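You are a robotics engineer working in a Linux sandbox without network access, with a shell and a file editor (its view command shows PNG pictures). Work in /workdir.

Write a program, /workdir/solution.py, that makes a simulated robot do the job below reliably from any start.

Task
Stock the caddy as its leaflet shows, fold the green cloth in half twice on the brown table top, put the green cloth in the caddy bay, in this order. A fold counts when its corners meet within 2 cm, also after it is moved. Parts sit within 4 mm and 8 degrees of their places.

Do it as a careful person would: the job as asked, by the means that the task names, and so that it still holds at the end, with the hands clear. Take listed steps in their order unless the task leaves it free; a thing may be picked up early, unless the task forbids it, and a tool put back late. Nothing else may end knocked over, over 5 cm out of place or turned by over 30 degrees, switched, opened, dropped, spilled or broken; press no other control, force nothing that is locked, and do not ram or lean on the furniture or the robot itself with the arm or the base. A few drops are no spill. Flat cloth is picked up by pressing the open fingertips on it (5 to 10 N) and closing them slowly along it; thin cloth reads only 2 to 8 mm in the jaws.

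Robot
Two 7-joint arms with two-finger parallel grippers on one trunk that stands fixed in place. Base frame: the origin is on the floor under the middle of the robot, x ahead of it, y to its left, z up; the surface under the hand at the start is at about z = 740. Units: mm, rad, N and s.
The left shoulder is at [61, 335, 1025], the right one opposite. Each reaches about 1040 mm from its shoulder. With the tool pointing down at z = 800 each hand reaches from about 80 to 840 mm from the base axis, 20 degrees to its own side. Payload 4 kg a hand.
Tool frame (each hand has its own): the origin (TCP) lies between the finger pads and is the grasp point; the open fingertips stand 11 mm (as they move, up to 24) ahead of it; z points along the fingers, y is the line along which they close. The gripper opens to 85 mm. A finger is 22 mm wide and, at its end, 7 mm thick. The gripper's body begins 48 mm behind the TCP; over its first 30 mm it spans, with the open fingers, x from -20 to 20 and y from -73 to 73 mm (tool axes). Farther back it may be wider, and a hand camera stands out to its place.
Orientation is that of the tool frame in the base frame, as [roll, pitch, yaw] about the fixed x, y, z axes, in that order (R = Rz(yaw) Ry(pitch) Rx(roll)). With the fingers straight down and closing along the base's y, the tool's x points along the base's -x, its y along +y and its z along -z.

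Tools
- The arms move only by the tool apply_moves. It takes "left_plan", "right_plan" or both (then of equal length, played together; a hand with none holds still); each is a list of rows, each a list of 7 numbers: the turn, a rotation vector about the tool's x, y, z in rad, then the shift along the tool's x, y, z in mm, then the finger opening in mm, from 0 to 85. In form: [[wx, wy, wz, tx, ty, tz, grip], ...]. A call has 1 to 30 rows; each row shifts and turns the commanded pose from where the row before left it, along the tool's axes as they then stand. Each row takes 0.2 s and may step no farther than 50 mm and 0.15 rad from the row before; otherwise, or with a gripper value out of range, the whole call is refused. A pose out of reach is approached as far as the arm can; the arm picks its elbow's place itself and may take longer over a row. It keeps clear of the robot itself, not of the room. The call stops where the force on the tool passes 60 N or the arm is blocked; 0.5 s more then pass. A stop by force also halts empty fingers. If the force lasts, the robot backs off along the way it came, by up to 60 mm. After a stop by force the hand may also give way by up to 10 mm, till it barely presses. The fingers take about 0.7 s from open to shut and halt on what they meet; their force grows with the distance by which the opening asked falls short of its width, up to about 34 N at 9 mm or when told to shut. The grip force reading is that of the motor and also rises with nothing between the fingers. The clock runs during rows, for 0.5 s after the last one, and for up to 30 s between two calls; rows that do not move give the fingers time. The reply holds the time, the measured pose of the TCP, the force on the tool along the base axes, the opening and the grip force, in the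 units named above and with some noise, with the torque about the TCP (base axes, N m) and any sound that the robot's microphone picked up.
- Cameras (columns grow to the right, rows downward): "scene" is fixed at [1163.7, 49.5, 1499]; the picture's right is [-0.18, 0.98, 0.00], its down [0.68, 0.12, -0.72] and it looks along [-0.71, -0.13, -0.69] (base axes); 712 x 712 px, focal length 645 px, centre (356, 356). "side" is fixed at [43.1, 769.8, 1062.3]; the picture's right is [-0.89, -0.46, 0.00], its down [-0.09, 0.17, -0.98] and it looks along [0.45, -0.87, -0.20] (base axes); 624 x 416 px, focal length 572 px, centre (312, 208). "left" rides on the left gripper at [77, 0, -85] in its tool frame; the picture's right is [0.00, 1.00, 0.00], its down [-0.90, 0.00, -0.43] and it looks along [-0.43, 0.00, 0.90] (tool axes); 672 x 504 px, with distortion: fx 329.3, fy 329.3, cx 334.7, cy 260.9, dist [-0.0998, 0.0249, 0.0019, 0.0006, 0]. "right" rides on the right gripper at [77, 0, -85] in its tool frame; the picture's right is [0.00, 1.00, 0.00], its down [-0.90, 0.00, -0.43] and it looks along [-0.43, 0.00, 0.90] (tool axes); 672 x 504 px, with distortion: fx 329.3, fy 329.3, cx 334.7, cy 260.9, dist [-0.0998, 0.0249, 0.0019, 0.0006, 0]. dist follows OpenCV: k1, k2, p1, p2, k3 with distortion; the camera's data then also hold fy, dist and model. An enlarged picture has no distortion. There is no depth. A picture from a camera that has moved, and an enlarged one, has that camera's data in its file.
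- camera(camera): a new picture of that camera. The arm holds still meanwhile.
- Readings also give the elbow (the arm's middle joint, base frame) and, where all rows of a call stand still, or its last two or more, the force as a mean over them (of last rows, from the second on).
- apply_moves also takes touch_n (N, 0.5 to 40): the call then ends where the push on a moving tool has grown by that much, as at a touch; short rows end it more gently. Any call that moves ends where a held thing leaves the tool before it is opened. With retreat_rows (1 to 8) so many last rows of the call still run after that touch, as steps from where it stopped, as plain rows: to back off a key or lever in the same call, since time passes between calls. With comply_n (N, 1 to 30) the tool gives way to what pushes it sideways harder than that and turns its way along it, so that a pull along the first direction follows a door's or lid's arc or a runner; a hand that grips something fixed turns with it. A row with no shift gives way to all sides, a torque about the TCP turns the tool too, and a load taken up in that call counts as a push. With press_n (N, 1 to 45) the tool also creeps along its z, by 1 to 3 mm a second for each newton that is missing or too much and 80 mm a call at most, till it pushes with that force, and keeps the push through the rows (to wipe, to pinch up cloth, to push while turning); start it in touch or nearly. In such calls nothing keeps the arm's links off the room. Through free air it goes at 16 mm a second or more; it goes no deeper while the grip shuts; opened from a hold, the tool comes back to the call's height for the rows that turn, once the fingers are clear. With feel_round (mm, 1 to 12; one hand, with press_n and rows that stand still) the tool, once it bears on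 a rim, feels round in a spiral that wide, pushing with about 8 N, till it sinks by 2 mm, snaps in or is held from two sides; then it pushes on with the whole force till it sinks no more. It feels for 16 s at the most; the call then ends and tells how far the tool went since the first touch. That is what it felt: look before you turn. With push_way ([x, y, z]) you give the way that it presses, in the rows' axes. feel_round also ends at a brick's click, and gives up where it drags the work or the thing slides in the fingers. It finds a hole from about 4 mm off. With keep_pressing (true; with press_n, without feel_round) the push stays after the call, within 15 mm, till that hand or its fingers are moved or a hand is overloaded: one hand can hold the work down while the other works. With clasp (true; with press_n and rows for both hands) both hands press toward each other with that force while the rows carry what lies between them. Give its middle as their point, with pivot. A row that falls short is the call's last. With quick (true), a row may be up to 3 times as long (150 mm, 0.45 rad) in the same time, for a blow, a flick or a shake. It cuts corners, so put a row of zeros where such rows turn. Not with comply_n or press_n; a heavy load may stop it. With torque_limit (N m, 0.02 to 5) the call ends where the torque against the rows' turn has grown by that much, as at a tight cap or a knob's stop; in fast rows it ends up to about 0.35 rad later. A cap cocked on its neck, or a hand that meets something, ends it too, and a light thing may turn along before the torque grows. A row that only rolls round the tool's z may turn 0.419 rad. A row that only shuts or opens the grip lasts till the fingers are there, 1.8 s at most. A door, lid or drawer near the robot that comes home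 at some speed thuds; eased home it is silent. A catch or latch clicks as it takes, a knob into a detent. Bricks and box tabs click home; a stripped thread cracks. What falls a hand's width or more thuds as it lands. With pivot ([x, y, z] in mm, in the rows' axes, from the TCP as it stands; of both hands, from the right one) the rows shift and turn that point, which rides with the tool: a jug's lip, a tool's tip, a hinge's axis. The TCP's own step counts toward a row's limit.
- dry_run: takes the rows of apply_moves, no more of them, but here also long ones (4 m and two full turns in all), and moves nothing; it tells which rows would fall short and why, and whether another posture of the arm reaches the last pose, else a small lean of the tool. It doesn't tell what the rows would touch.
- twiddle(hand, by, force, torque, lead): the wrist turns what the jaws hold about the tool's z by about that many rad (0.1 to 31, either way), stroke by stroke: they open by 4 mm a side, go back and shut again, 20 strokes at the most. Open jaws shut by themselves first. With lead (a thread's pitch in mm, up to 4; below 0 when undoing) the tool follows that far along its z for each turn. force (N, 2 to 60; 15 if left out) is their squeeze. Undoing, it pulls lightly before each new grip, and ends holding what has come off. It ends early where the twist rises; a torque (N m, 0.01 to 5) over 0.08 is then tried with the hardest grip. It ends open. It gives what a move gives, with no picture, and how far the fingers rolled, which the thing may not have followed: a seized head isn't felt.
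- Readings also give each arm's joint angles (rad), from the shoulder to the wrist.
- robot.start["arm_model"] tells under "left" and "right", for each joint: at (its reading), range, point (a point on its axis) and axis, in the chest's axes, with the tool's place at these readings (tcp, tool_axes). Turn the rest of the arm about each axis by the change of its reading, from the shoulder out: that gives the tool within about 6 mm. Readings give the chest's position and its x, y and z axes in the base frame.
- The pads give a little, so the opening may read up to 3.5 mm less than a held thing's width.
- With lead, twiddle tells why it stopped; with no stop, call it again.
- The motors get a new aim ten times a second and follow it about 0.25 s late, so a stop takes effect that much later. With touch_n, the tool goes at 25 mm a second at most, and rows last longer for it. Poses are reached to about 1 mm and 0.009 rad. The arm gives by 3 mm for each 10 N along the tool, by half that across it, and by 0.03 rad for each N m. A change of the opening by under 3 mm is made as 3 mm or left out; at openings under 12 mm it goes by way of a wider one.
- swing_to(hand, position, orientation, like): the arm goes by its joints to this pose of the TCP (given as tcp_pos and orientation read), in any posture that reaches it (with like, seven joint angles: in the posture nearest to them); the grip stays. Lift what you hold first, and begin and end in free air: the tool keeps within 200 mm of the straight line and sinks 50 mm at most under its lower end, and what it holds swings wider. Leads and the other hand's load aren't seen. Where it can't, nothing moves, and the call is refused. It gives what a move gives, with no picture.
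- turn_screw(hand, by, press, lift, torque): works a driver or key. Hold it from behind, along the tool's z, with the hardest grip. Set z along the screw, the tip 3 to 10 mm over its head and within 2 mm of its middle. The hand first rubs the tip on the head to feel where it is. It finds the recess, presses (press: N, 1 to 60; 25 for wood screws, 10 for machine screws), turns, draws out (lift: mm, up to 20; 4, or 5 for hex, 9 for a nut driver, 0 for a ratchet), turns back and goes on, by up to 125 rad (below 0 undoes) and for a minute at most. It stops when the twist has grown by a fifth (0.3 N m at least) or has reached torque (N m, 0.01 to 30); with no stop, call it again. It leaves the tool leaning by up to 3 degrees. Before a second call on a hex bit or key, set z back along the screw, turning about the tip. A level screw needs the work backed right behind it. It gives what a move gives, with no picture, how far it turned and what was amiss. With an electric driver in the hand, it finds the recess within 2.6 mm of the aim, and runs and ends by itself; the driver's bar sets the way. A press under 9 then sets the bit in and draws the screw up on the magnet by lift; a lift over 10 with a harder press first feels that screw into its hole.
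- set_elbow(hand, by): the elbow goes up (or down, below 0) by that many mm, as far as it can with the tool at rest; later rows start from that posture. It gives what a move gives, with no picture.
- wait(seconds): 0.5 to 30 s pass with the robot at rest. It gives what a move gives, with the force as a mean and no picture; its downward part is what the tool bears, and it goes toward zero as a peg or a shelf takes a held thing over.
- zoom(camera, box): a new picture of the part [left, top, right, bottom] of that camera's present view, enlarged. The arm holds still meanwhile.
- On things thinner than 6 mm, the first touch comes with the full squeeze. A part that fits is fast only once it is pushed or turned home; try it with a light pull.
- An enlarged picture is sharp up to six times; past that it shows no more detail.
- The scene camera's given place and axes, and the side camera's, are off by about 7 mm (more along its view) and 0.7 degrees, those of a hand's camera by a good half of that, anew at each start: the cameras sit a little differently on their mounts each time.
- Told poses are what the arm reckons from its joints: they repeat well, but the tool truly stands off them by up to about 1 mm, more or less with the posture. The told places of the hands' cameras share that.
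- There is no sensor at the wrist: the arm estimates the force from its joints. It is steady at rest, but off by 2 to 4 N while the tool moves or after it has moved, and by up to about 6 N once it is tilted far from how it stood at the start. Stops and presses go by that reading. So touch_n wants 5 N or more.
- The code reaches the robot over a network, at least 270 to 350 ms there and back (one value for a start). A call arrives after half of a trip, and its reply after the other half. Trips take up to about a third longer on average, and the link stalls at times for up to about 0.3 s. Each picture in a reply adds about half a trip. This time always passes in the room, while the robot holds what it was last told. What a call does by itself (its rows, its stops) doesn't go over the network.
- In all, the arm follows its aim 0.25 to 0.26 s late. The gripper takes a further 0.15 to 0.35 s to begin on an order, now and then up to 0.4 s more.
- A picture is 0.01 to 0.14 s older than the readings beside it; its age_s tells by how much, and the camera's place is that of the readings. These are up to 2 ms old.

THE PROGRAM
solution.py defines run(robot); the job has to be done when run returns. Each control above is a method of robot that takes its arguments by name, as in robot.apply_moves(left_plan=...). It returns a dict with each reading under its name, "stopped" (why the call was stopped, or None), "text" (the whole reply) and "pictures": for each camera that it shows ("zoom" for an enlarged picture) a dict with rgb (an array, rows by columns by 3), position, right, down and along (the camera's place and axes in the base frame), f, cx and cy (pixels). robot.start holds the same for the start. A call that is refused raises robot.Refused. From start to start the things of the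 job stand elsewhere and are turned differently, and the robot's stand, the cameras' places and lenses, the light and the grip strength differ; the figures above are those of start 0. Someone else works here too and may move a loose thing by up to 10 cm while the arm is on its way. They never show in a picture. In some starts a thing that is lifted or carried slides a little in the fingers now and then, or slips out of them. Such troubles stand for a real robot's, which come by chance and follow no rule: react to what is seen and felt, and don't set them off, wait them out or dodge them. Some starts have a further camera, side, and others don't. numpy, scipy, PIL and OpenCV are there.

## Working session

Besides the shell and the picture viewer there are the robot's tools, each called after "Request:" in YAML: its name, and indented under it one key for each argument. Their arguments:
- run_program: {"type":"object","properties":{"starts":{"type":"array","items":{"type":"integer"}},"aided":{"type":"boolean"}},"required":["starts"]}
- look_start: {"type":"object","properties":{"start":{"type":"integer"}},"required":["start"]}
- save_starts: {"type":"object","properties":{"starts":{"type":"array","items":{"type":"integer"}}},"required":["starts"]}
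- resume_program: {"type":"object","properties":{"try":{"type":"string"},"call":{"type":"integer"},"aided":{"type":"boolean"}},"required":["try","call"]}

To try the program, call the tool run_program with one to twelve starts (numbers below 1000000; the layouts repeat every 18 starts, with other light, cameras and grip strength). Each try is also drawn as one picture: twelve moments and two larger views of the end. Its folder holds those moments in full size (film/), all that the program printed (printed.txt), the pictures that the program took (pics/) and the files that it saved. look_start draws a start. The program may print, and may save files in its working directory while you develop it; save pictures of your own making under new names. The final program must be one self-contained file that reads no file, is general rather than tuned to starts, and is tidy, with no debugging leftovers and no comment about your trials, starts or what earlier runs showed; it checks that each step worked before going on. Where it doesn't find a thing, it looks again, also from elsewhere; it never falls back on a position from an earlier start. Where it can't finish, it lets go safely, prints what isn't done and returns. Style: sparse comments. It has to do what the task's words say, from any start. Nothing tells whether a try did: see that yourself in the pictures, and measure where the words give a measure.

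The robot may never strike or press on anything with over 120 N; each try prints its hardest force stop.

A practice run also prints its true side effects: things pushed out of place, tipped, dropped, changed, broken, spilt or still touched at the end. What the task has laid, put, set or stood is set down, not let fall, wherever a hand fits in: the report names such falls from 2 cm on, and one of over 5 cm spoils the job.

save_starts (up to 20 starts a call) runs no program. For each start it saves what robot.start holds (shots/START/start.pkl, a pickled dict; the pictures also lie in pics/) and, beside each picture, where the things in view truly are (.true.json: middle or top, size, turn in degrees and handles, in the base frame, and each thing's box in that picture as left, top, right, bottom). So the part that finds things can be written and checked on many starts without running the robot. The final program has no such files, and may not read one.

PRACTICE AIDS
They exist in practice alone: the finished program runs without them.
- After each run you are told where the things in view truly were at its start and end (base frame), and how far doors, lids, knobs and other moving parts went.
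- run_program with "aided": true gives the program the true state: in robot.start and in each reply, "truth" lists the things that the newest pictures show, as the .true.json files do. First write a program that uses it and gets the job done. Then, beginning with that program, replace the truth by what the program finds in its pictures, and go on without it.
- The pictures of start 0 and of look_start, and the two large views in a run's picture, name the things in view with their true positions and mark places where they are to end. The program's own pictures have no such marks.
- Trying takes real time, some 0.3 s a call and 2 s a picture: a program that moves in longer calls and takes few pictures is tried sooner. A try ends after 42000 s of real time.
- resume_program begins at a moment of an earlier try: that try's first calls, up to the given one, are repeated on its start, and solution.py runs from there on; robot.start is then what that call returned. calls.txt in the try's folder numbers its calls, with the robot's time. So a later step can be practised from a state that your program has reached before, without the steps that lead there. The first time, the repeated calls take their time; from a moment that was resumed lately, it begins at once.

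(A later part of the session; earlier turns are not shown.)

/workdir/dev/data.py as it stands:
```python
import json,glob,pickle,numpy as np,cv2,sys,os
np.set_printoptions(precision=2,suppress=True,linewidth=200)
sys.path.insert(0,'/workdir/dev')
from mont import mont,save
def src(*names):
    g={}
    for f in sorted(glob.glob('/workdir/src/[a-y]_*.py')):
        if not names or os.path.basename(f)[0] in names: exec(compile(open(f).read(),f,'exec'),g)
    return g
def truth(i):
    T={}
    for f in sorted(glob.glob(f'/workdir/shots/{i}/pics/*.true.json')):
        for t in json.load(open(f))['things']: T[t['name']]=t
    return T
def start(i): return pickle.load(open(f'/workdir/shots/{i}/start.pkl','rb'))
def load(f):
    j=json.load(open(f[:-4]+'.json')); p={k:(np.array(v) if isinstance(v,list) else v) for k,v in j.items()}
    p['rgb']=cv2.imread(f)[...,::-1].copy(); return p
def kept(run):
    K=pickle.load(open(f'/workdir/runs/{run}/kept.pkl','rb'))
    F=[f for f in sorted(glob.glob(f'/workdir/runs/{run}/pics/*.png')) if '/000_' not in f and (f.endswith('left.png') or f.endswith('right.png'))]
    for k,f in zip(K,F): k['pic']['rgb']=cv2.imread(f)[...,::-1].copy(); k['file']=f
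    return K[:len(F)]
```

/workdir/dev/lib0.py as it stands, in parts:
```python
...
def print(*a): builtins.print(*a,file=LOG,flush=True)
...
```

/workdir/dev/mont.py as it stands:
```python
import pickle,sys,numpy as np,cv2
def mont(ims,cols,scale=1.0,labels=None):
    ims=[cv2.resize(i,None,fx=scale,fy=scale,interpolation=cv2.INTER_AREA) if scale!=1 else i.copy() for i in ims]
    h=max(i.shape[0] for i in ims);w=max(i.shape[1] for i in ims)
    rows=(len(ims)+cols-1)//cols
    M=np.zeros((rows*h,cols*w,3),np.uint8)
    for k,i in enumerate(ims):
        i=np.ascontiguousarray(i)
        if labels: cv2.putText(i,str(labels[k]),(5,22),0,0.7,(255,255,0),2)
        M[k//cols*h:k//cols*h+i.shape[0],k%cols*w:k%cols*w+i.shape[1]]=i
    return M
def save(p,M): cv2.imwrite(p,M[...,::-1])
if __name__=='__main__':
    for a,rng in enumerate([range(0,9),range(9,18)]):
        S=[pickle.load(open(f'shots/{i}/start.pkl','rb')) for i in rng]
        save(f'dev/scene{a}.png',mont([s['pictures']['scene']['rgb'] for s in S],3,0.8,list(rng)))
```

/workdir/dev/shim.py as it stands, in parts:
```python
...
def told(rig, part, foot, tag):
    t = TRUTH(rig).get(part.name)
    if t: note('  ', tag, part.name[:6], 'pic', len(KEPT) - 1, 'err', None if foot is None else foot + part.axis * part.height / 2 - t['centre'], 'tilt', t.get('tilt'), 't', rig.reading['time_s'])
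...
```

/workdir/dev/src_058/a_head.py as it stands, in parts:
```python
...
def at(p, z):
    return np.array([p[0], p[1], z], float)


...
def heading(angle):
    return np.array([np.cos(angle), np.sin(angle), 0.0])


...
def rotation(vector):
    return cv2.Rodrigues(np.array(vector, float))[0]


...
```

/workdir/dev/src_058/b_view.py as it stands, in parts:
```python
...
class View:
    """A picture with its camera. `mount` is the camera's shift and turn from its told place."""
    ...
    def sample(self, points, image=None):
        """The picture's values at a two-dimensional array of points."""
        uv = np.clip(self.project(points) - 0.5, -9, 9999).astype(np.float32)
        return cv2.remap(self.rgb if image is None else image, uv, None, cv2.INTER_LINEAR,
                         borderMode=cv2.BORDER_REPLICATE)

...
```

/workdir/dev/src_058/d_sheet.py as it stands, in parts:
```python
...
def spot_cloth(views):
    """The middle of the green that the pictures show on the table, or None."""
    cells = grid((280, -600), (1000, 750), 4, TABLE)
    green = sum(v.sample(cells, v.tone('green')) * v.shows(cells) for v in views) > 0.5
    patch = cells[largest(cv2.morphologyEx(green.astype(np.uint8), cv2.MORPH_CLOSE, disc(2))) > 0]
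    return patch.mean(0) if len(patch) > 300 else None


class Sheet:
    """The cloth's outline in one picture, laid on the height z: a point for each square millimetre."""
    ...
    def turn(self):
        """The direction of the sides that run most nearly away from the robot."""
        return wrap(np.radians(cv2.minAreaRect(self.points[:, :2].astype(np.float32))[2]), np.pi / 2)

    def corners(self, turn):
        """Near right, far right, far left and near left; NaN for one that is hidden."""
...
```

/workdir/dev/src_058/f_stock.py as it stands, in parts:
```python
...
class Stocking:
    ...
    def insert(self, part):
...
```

View /workdir/dev/a.png

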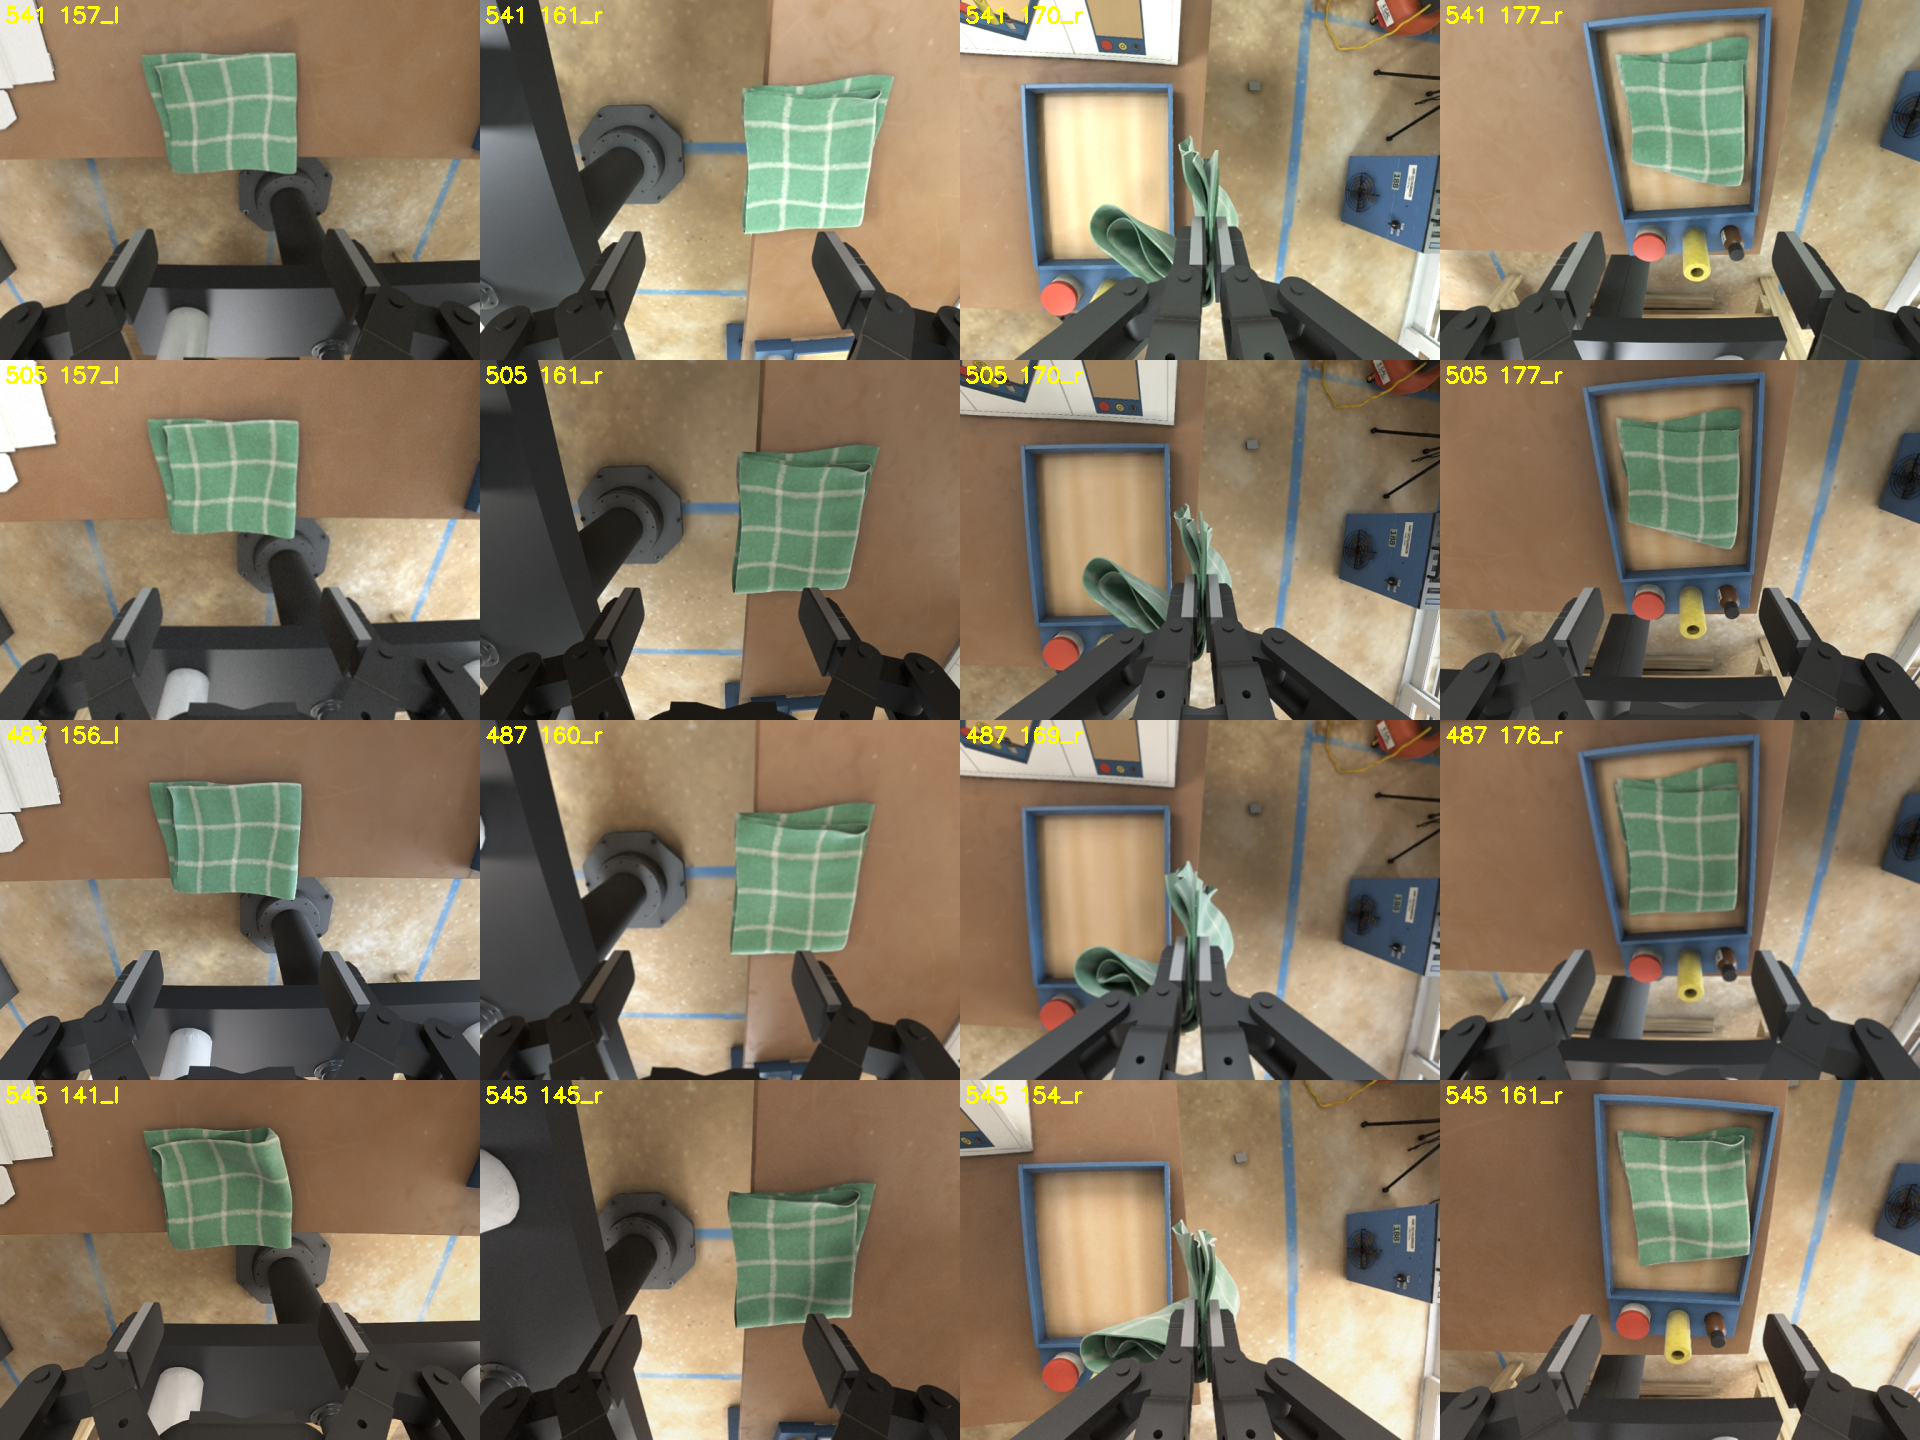

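```bash
cd /workdir && cat > dev/t121.py <<'E'
import sys; sys.path.insert(0,'dev')
from data import *
g=src(); g['note']=lambda *a:None; globals().update(g)
ims=[];lab=[]
for n in sys.argv[1:]:
    r=glob.glob(f'runs/*_start{n}')[-1]
    got={}
    for f in sorted(glob.glob(r+'/pics/*left.png'))[1:]:
        v=View(load(f),None,85); p=spot_cloth([v])
        if p is None or v.told[2]<1030: continue
        try: s=Sheet(v,p,742)
        except Exception: continue
        k=round(np.log2(305*365/s.area))
        if np.isfinite(s.corners(s.turn())).all(): got.setdefault(k,[]).append((v,s,f))
    for v,s,f in (got[0][0],got[0][-3],got[1][-1]):
        t=s.turn()
        a,b=np.meshgrid(np.arange(180,-180,-0.75),np.arange(210,-210,-0.75),indexing='ij')
        im=v.sample(at(s.centre,742)+a[...,None]*heading(t)+b[...,None]*heading(t+np.pi/2)).astype(np.uint8).copy()
        C=(s.corners(t)-s.centre)@rotation(t*Z); px=np.c_[(210-C[:,1])/.75,(180-C[:,0])/.75]
        cv2.polylines(im,[px.astype(np.int32)],True,(255,255,0),1)
        ims.append(im); lab.append(n+' '+os.path.basename(f)[:3]); print(n,C[:,:2].round(1).tolist(),s.centre.round())
save('dev/a.png',mont(ims,3,1,lab))
E
python3 dev/t121.py 541 505 545
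```

```text
541 [[-151.2, -192.6], [124.3, -197.1], [155.1, 165.8], [-150.9, 172.7]] [673. 234. 742.]
541 [[-153.8, -191.2], [145.7, -185.0], [152.7, 170.3], [-153.8, 174.7]] [604. 223. 742.]
541 [[-69.7, -191.7], [79.9, -178.9], [80.9, 189.0], [-71.5, 177.4]] [506. 130. 742.]
505 [[-149.0, -191.6], [121.5, -187.0], [153.2, 163.9], [-148.6, 170.4]] [670. 232. 742.]
505 [[-152.0, -189.9], [146.1, -180.2], [151.8, 166.7], [-151.9, 173.0]] [600. 225. 742.]
505 [[-70.5, -188.7], [78.8, -174.9], [80.0, 185.4], [-70.4, 175.0]] [501. 129. 742.]
545 [[-155.3, -190.6], [145.8, -183.6], [145.0, 177.2], [-154.9, 170.2]] [571. 241. 742.]
545 [[-155.3, -190.6], [145.8, -183.6], [145.0, 177.2], [-154.9, 170.2]] [571. 241. 742.]
545 [[-67.0, -187.1], [76.7, -177.0], [77.1, 187.0], [-71.4, 174.6]] [451. 121. 742.]
```

View /workdir/dev/a.png

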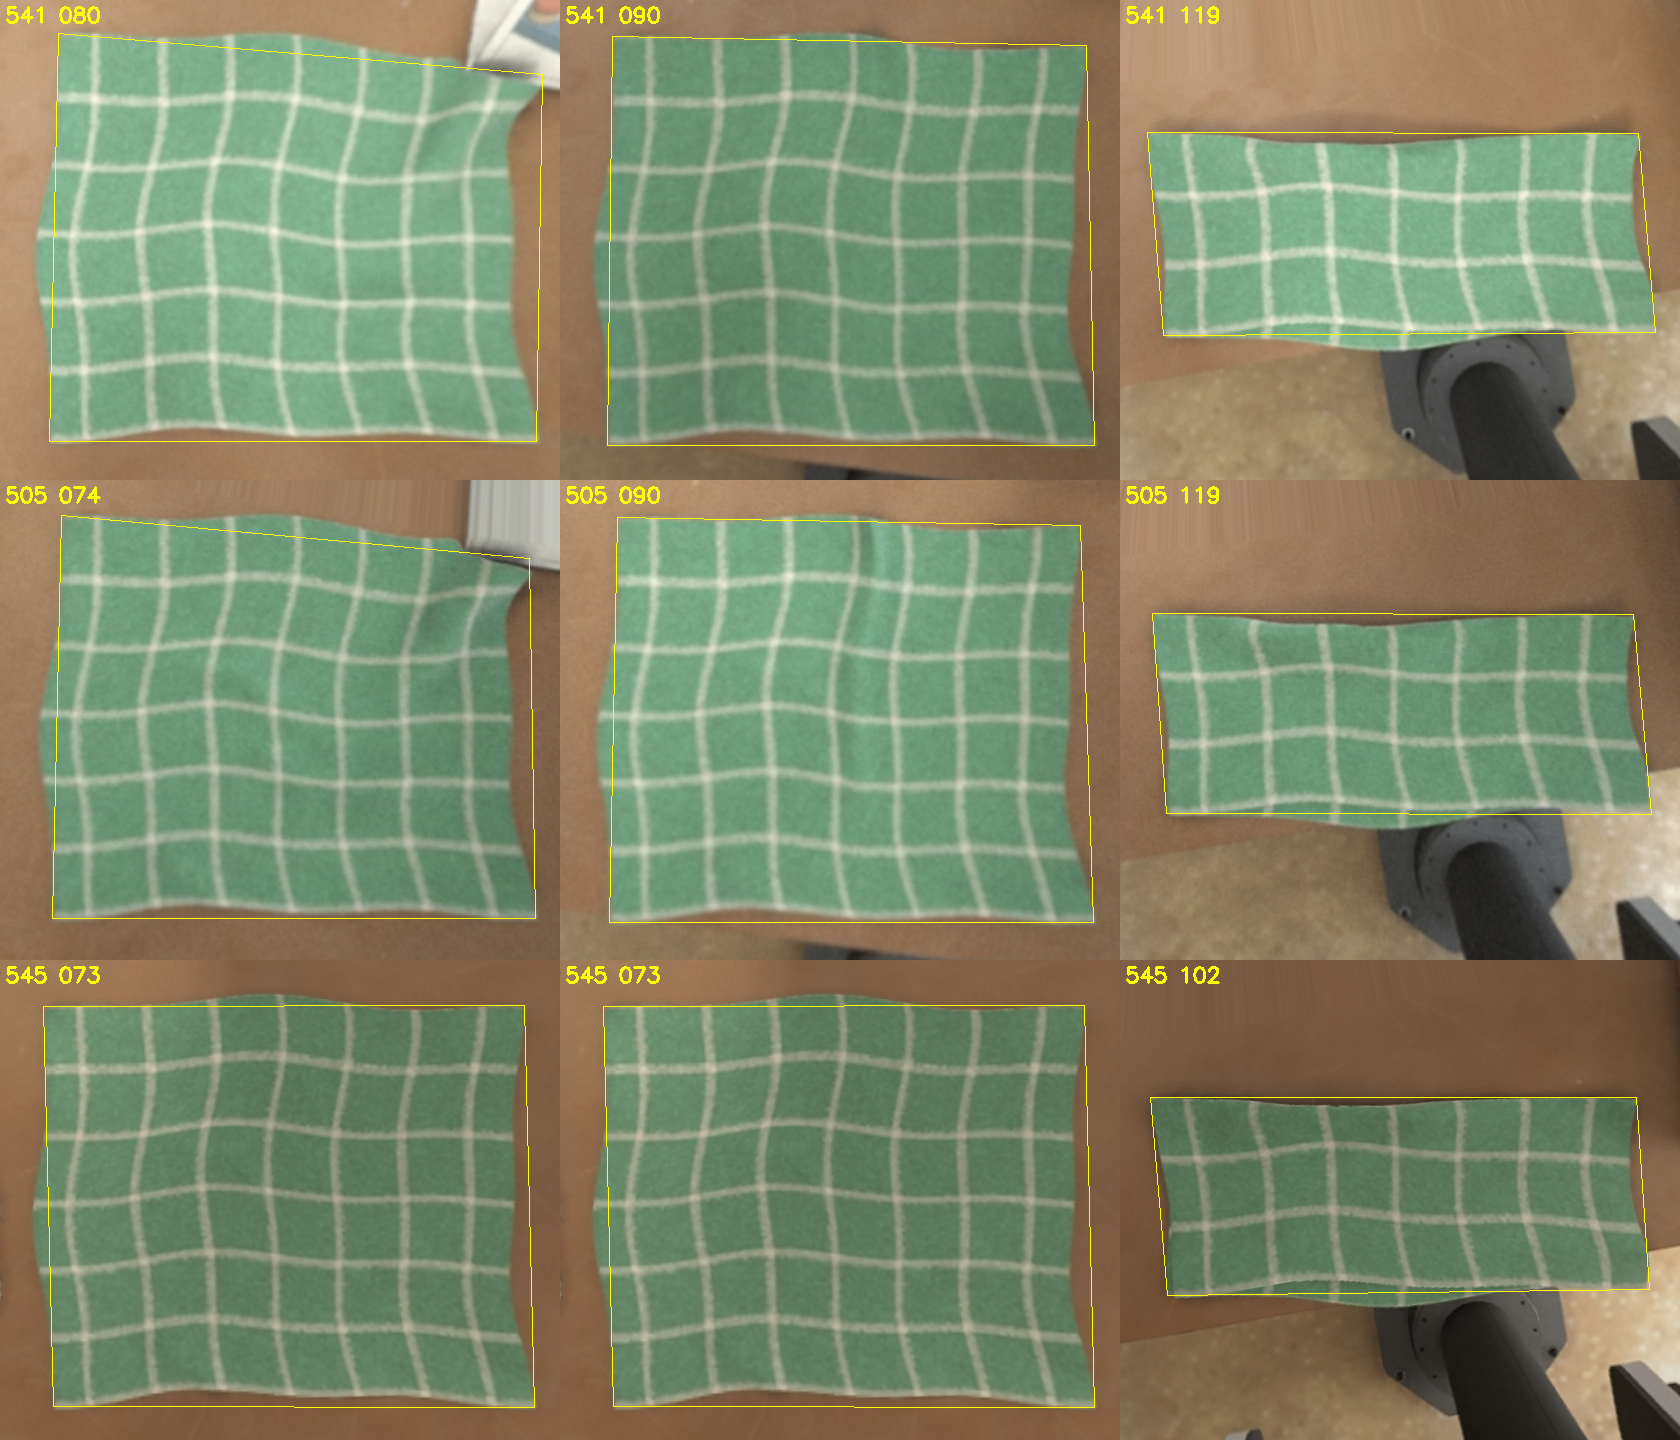

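```bash
cd /workdir && sed -n 1,132p src/b_view.py; cat dev/data.py
```

```text
# ---------------------------------------------------------------- pictures

# Colours, told by log(red / green), log(blue / green) and the log of the brightness against the picture's median.
TONES = {
    'red': lambda a, b, light: (a + b > 0.24) & (a > 0.4),
    'yellow': lambda a, b, light: (2 * a + b < -0.18) & (a > -0.08) & (b < -0.22),
    'grey': lambda a, b, light: (b - a > -0.3) & (b - a < 0.2) & (b > -0.2) & (a > -0.13) & (light < 0.05),
    'blue': lambda a, b, light: (b - a > 0.27) & (b > 0.08),
    'green': lambda a, b, light: (a < -0.04) & (a + b < -0.17),
}
CONTRASTS = {'red': (1, -1.75, 0.75), 'yellow': (-0.6, 1.5, -1), 'grey': (-1, 0, 1), 'blue': (-1, 0, 1)}
MOUNT_SPREAD = np.array([3, 3, 7, 0.005, 0.005, 0.005])


class View:
    """A picture with its camera. `mount` is the camera's shift and turn from its told place."""

    def __init__(self, picture, mount=None, grip=None):
        self.rgb = picture['rgb'].astype(np.float32)
        self.told = np.array(picture['position'], float)
        self.axes = np.array([picture['right'], picture['down'], picture['along']], float).T
        self.focal = np.array([picture['f'], picture.get('fy', picture['f'])], float)
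        self.centre = np.array([picture['cx'], picture['cy']], float)
        self.lens = np.array(picture.get('dist', np.zeros(5)), float)
        self.mount = np.zeros(6) if mount is None else mount
        self.clear = np.pad(np.ones(np.subtract(self.rgb.shape[:2], 4), bool), 2)
        if grip is not None:
            self.clear &= ~self.fingers(grip)
        r, g, b = np.log(cv2.GaussianBlur(self.rgb, (0, 0), 0.8) + 4).transpose(2, 0, 1)
        self.hues, self.shades, self.tones = (r - g, b - g, g - np.median(g)), 40 * np.log(self.rgb + 10), {}

    def pose(self, mount=None):
        mount = self.mount if mount is None else mount
        return self.told + self.axes @ mount[:3], self.axes @ rotation(mount[3:])

    @property
    def eye(self):
        return self.pose()[0]

    def local(self, points):
        eye, axes = self.pose()
        return (np.asarray(points, float) - eye) @ axes

    def project(self, points):
        d = self.local(points)
        depth = np.maximum(d[..., 2], 1.0)
        x, y = d[..., 0] / depth, d[..., 1] / depth
        k1, k2, p1, p2, k3 = self.lens
        r = np.minimum(x * x + y * y, 3.0)
        x, y = x * k + 2 * p1 * x * y + p2 * (r + 2 * x * x), y * k + p1 * (r + 2 * y * y) + 2 * p2 * x * y
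        return np.stack([x, y], -1) * self.focal + self.centre

    def ray(self, pixel):
        """The point one unit ahead of the camera, in its frame, that this pixel shows."""
        matrix = np.array([[self.focal[0], 0, self.centre[0]], [0, self.focal[1], self.centre[1]], [0, 0, 1]])
        return np.append(cv2.undistortPoints(np.array([[pixel]], float), matrix, self.lens), 1.0)

    def sample(self, points, image=None):
        """The picture's values at a two-dimensional array of points."""
        uv = np.clip(self.project(points) - 0.5, -9, 9999).astype(np.float32)
        return cv2.remap(self.rgb if image is None else image, uv, None, cv2.INTER_LINEAR,
                         borderMode=cv2.BORDER_REPLICATE)

    def fingers(self, grip):
        """Mask of the pixels in which a hand camera sees the fingers, with some margin."""
        v, u = np.indices(self.rgb.shape[:2])
        right, down = (u - self.centre[0]) / self.focal[0], (v - self.centre[1]) / self.focal[1]
        right, down = (1 - self.lens[0] * (right ** 2 + down ** 2)) * np.array([right, down])
        inward, mask = np.maximum(0.902 * down + 0.431, 1e-6), False
        for gap in (64, 77, 90):
            y, z = abs(right) * gap / inward, (0.902 - 0.431 * down) * gap / inward - 85
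            outer = grip / 2 + np.interp(z, [-45, -38, -10, 10], [70, 44, 30, 19])
            mask = mask | (z < tip_reach(grip) + 3) & (y > grip / 2 - 4) & (y < outer)
        return mask

    def shows(self, points):
        """Which points lie in the picture and not behind the hand's own fingers."""
        uv = np.clip(np.nan_to_num(self.project(points)), 0, np.subtract(self.clear.shape[::-1], 1)).astype(int)
        return self.clear[uv[..., 1], uv[..., 0]]

    def hull(self, points):
        return cv2.convexHull(self.project(points).astype(np.float32))

    def hidden(self, points, covers):
        """Which points fall within the picture of one of these convex bodies, each given by points."""
        hulls = [self.hull(cover) for cover in covers if self.local(cover)[:, 2].min() > 40]
        return np.array([any(cv2.pointPolygonTest(hull, tuple(pixel), False) > 0 for hull in hulls)
                         for pixel in self.project(points)])

    def lift(self, local, z, mount=None):
        """Where the rays through points in the camera's frame meet the height z."""
        eye, axes = self.pose(mount)
        rays = local @ axes.T
        return eye + rays * ((z - eye[2]) / rays[..., 2])[..., None]

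    def tone(self, name):
        """Mask of the pixels that have the named colour."""
        if name not in self.tones:
            self.tones[name] = TONES[name](*self.hues).astype(np.float32)
        return self.tones[name]

    def contrast(self, name):
        """A grey picture in which the named colour is bright against what surrounds it."""
        return self.rgb @ np.array(CONTRASTS[name], np.float32)

    def edges(self, points, normals, image, reach, least):
        """Finds along each normal where a grey `image` falls, or a colour one changes, most steeply.

        Gives the hits and which of them are sound."""
        def fall(a, b):
            return a - b if image.ndim == 2 else np.linalg.norm(a - b, axis=-1)

        steps = np.linspace(-reach, reach, 41)
        line = points[:, None] + steps[:, None] * normals[:, None]
        values = cv2.GaussianBlur(self.sample(line, image), (9, 1), 1.6)
        slope = fall(values[:, :-2], values[:, 2:])
        best = np.clip(np.argmax(slope, 1), 1, 37)
        rows = np.arange(len(points))
        before, peak, after = (slope[rows, best + k] for k in (-1, 0, 1))
        nudge = np.clip((after - before) / (2 * np.maximum(2 * peak - before - after, 1e-6)), -1, 1)
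        hits = points + ((best + nudge - 19) * reach / 20)[:, None] * normals
        drop = fall(values[rows, np.maximum(best - 7, 0)], values[rows, np.minimum(best + 9, 40)])
        return hits, (drop > least) & (best > 1) & (best < 37) & self.shows(hits)


def grid(low, high, pitch, z):
    """Points of a level grid, indexed [x, y]."""
    x, y = np.meshgrid(np.arange(low[0], high[0], pitch), np.arange(low[1], high[1], pitch), indexing='ij')
    return np.stack([x, y, np.full(x.shape, float(z))], -1)


import json,glob,pickle,numpy as np,cv2,sys,os
np.set_printoptions(precision=2,suppress=True,linewidth=200)
sys.path.insert(0,'/workdir/dev')
from mont import mont,save
def src(*names):
    g={}
    for f in sorted(glob.glob('/workdir/src/[a-y]_*.py')):
        if not names or os.path.basename(f)[0] in names: exec(compile(open(f).read(),f,'exec'),g)
    return g
def truth(i):
    T={}
    for f in sorted(glob.glob(f'/workdir/shots/{i}/pics/*.true.json')):
        for t in json.load(open(f))['things']: T[t['name']]=t
    return T
def start(i): return pickle.load(open(f'/workdir/shots/{i}/start.pkl','rb'))
def load(f):
    j=json.load(open(f[:-4]+'.json')); p={k:(np.array(v) if isinstance(v,list) else v) for k,v in j.items()}
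    p['rgb']=cv2.imread(f)[...,::-1].copy(); return p
def kept(run):
    K=pickle.load(open(f'/workdir/runs/{run}/kept.pkl','rb'))
    F=[f for f in sorted(glob.glob(f'/workdir/runs/{run}/pics/*.png')) if '/000_' not in f and (f.endswith('left.png') or f.endswith('right.png'))]
    for k,f in zip(K,F): k['pic']['rgb']=cv2.imread(f)[...,::-1].copy(); k['file']=f
    return K[:len(F)]
```

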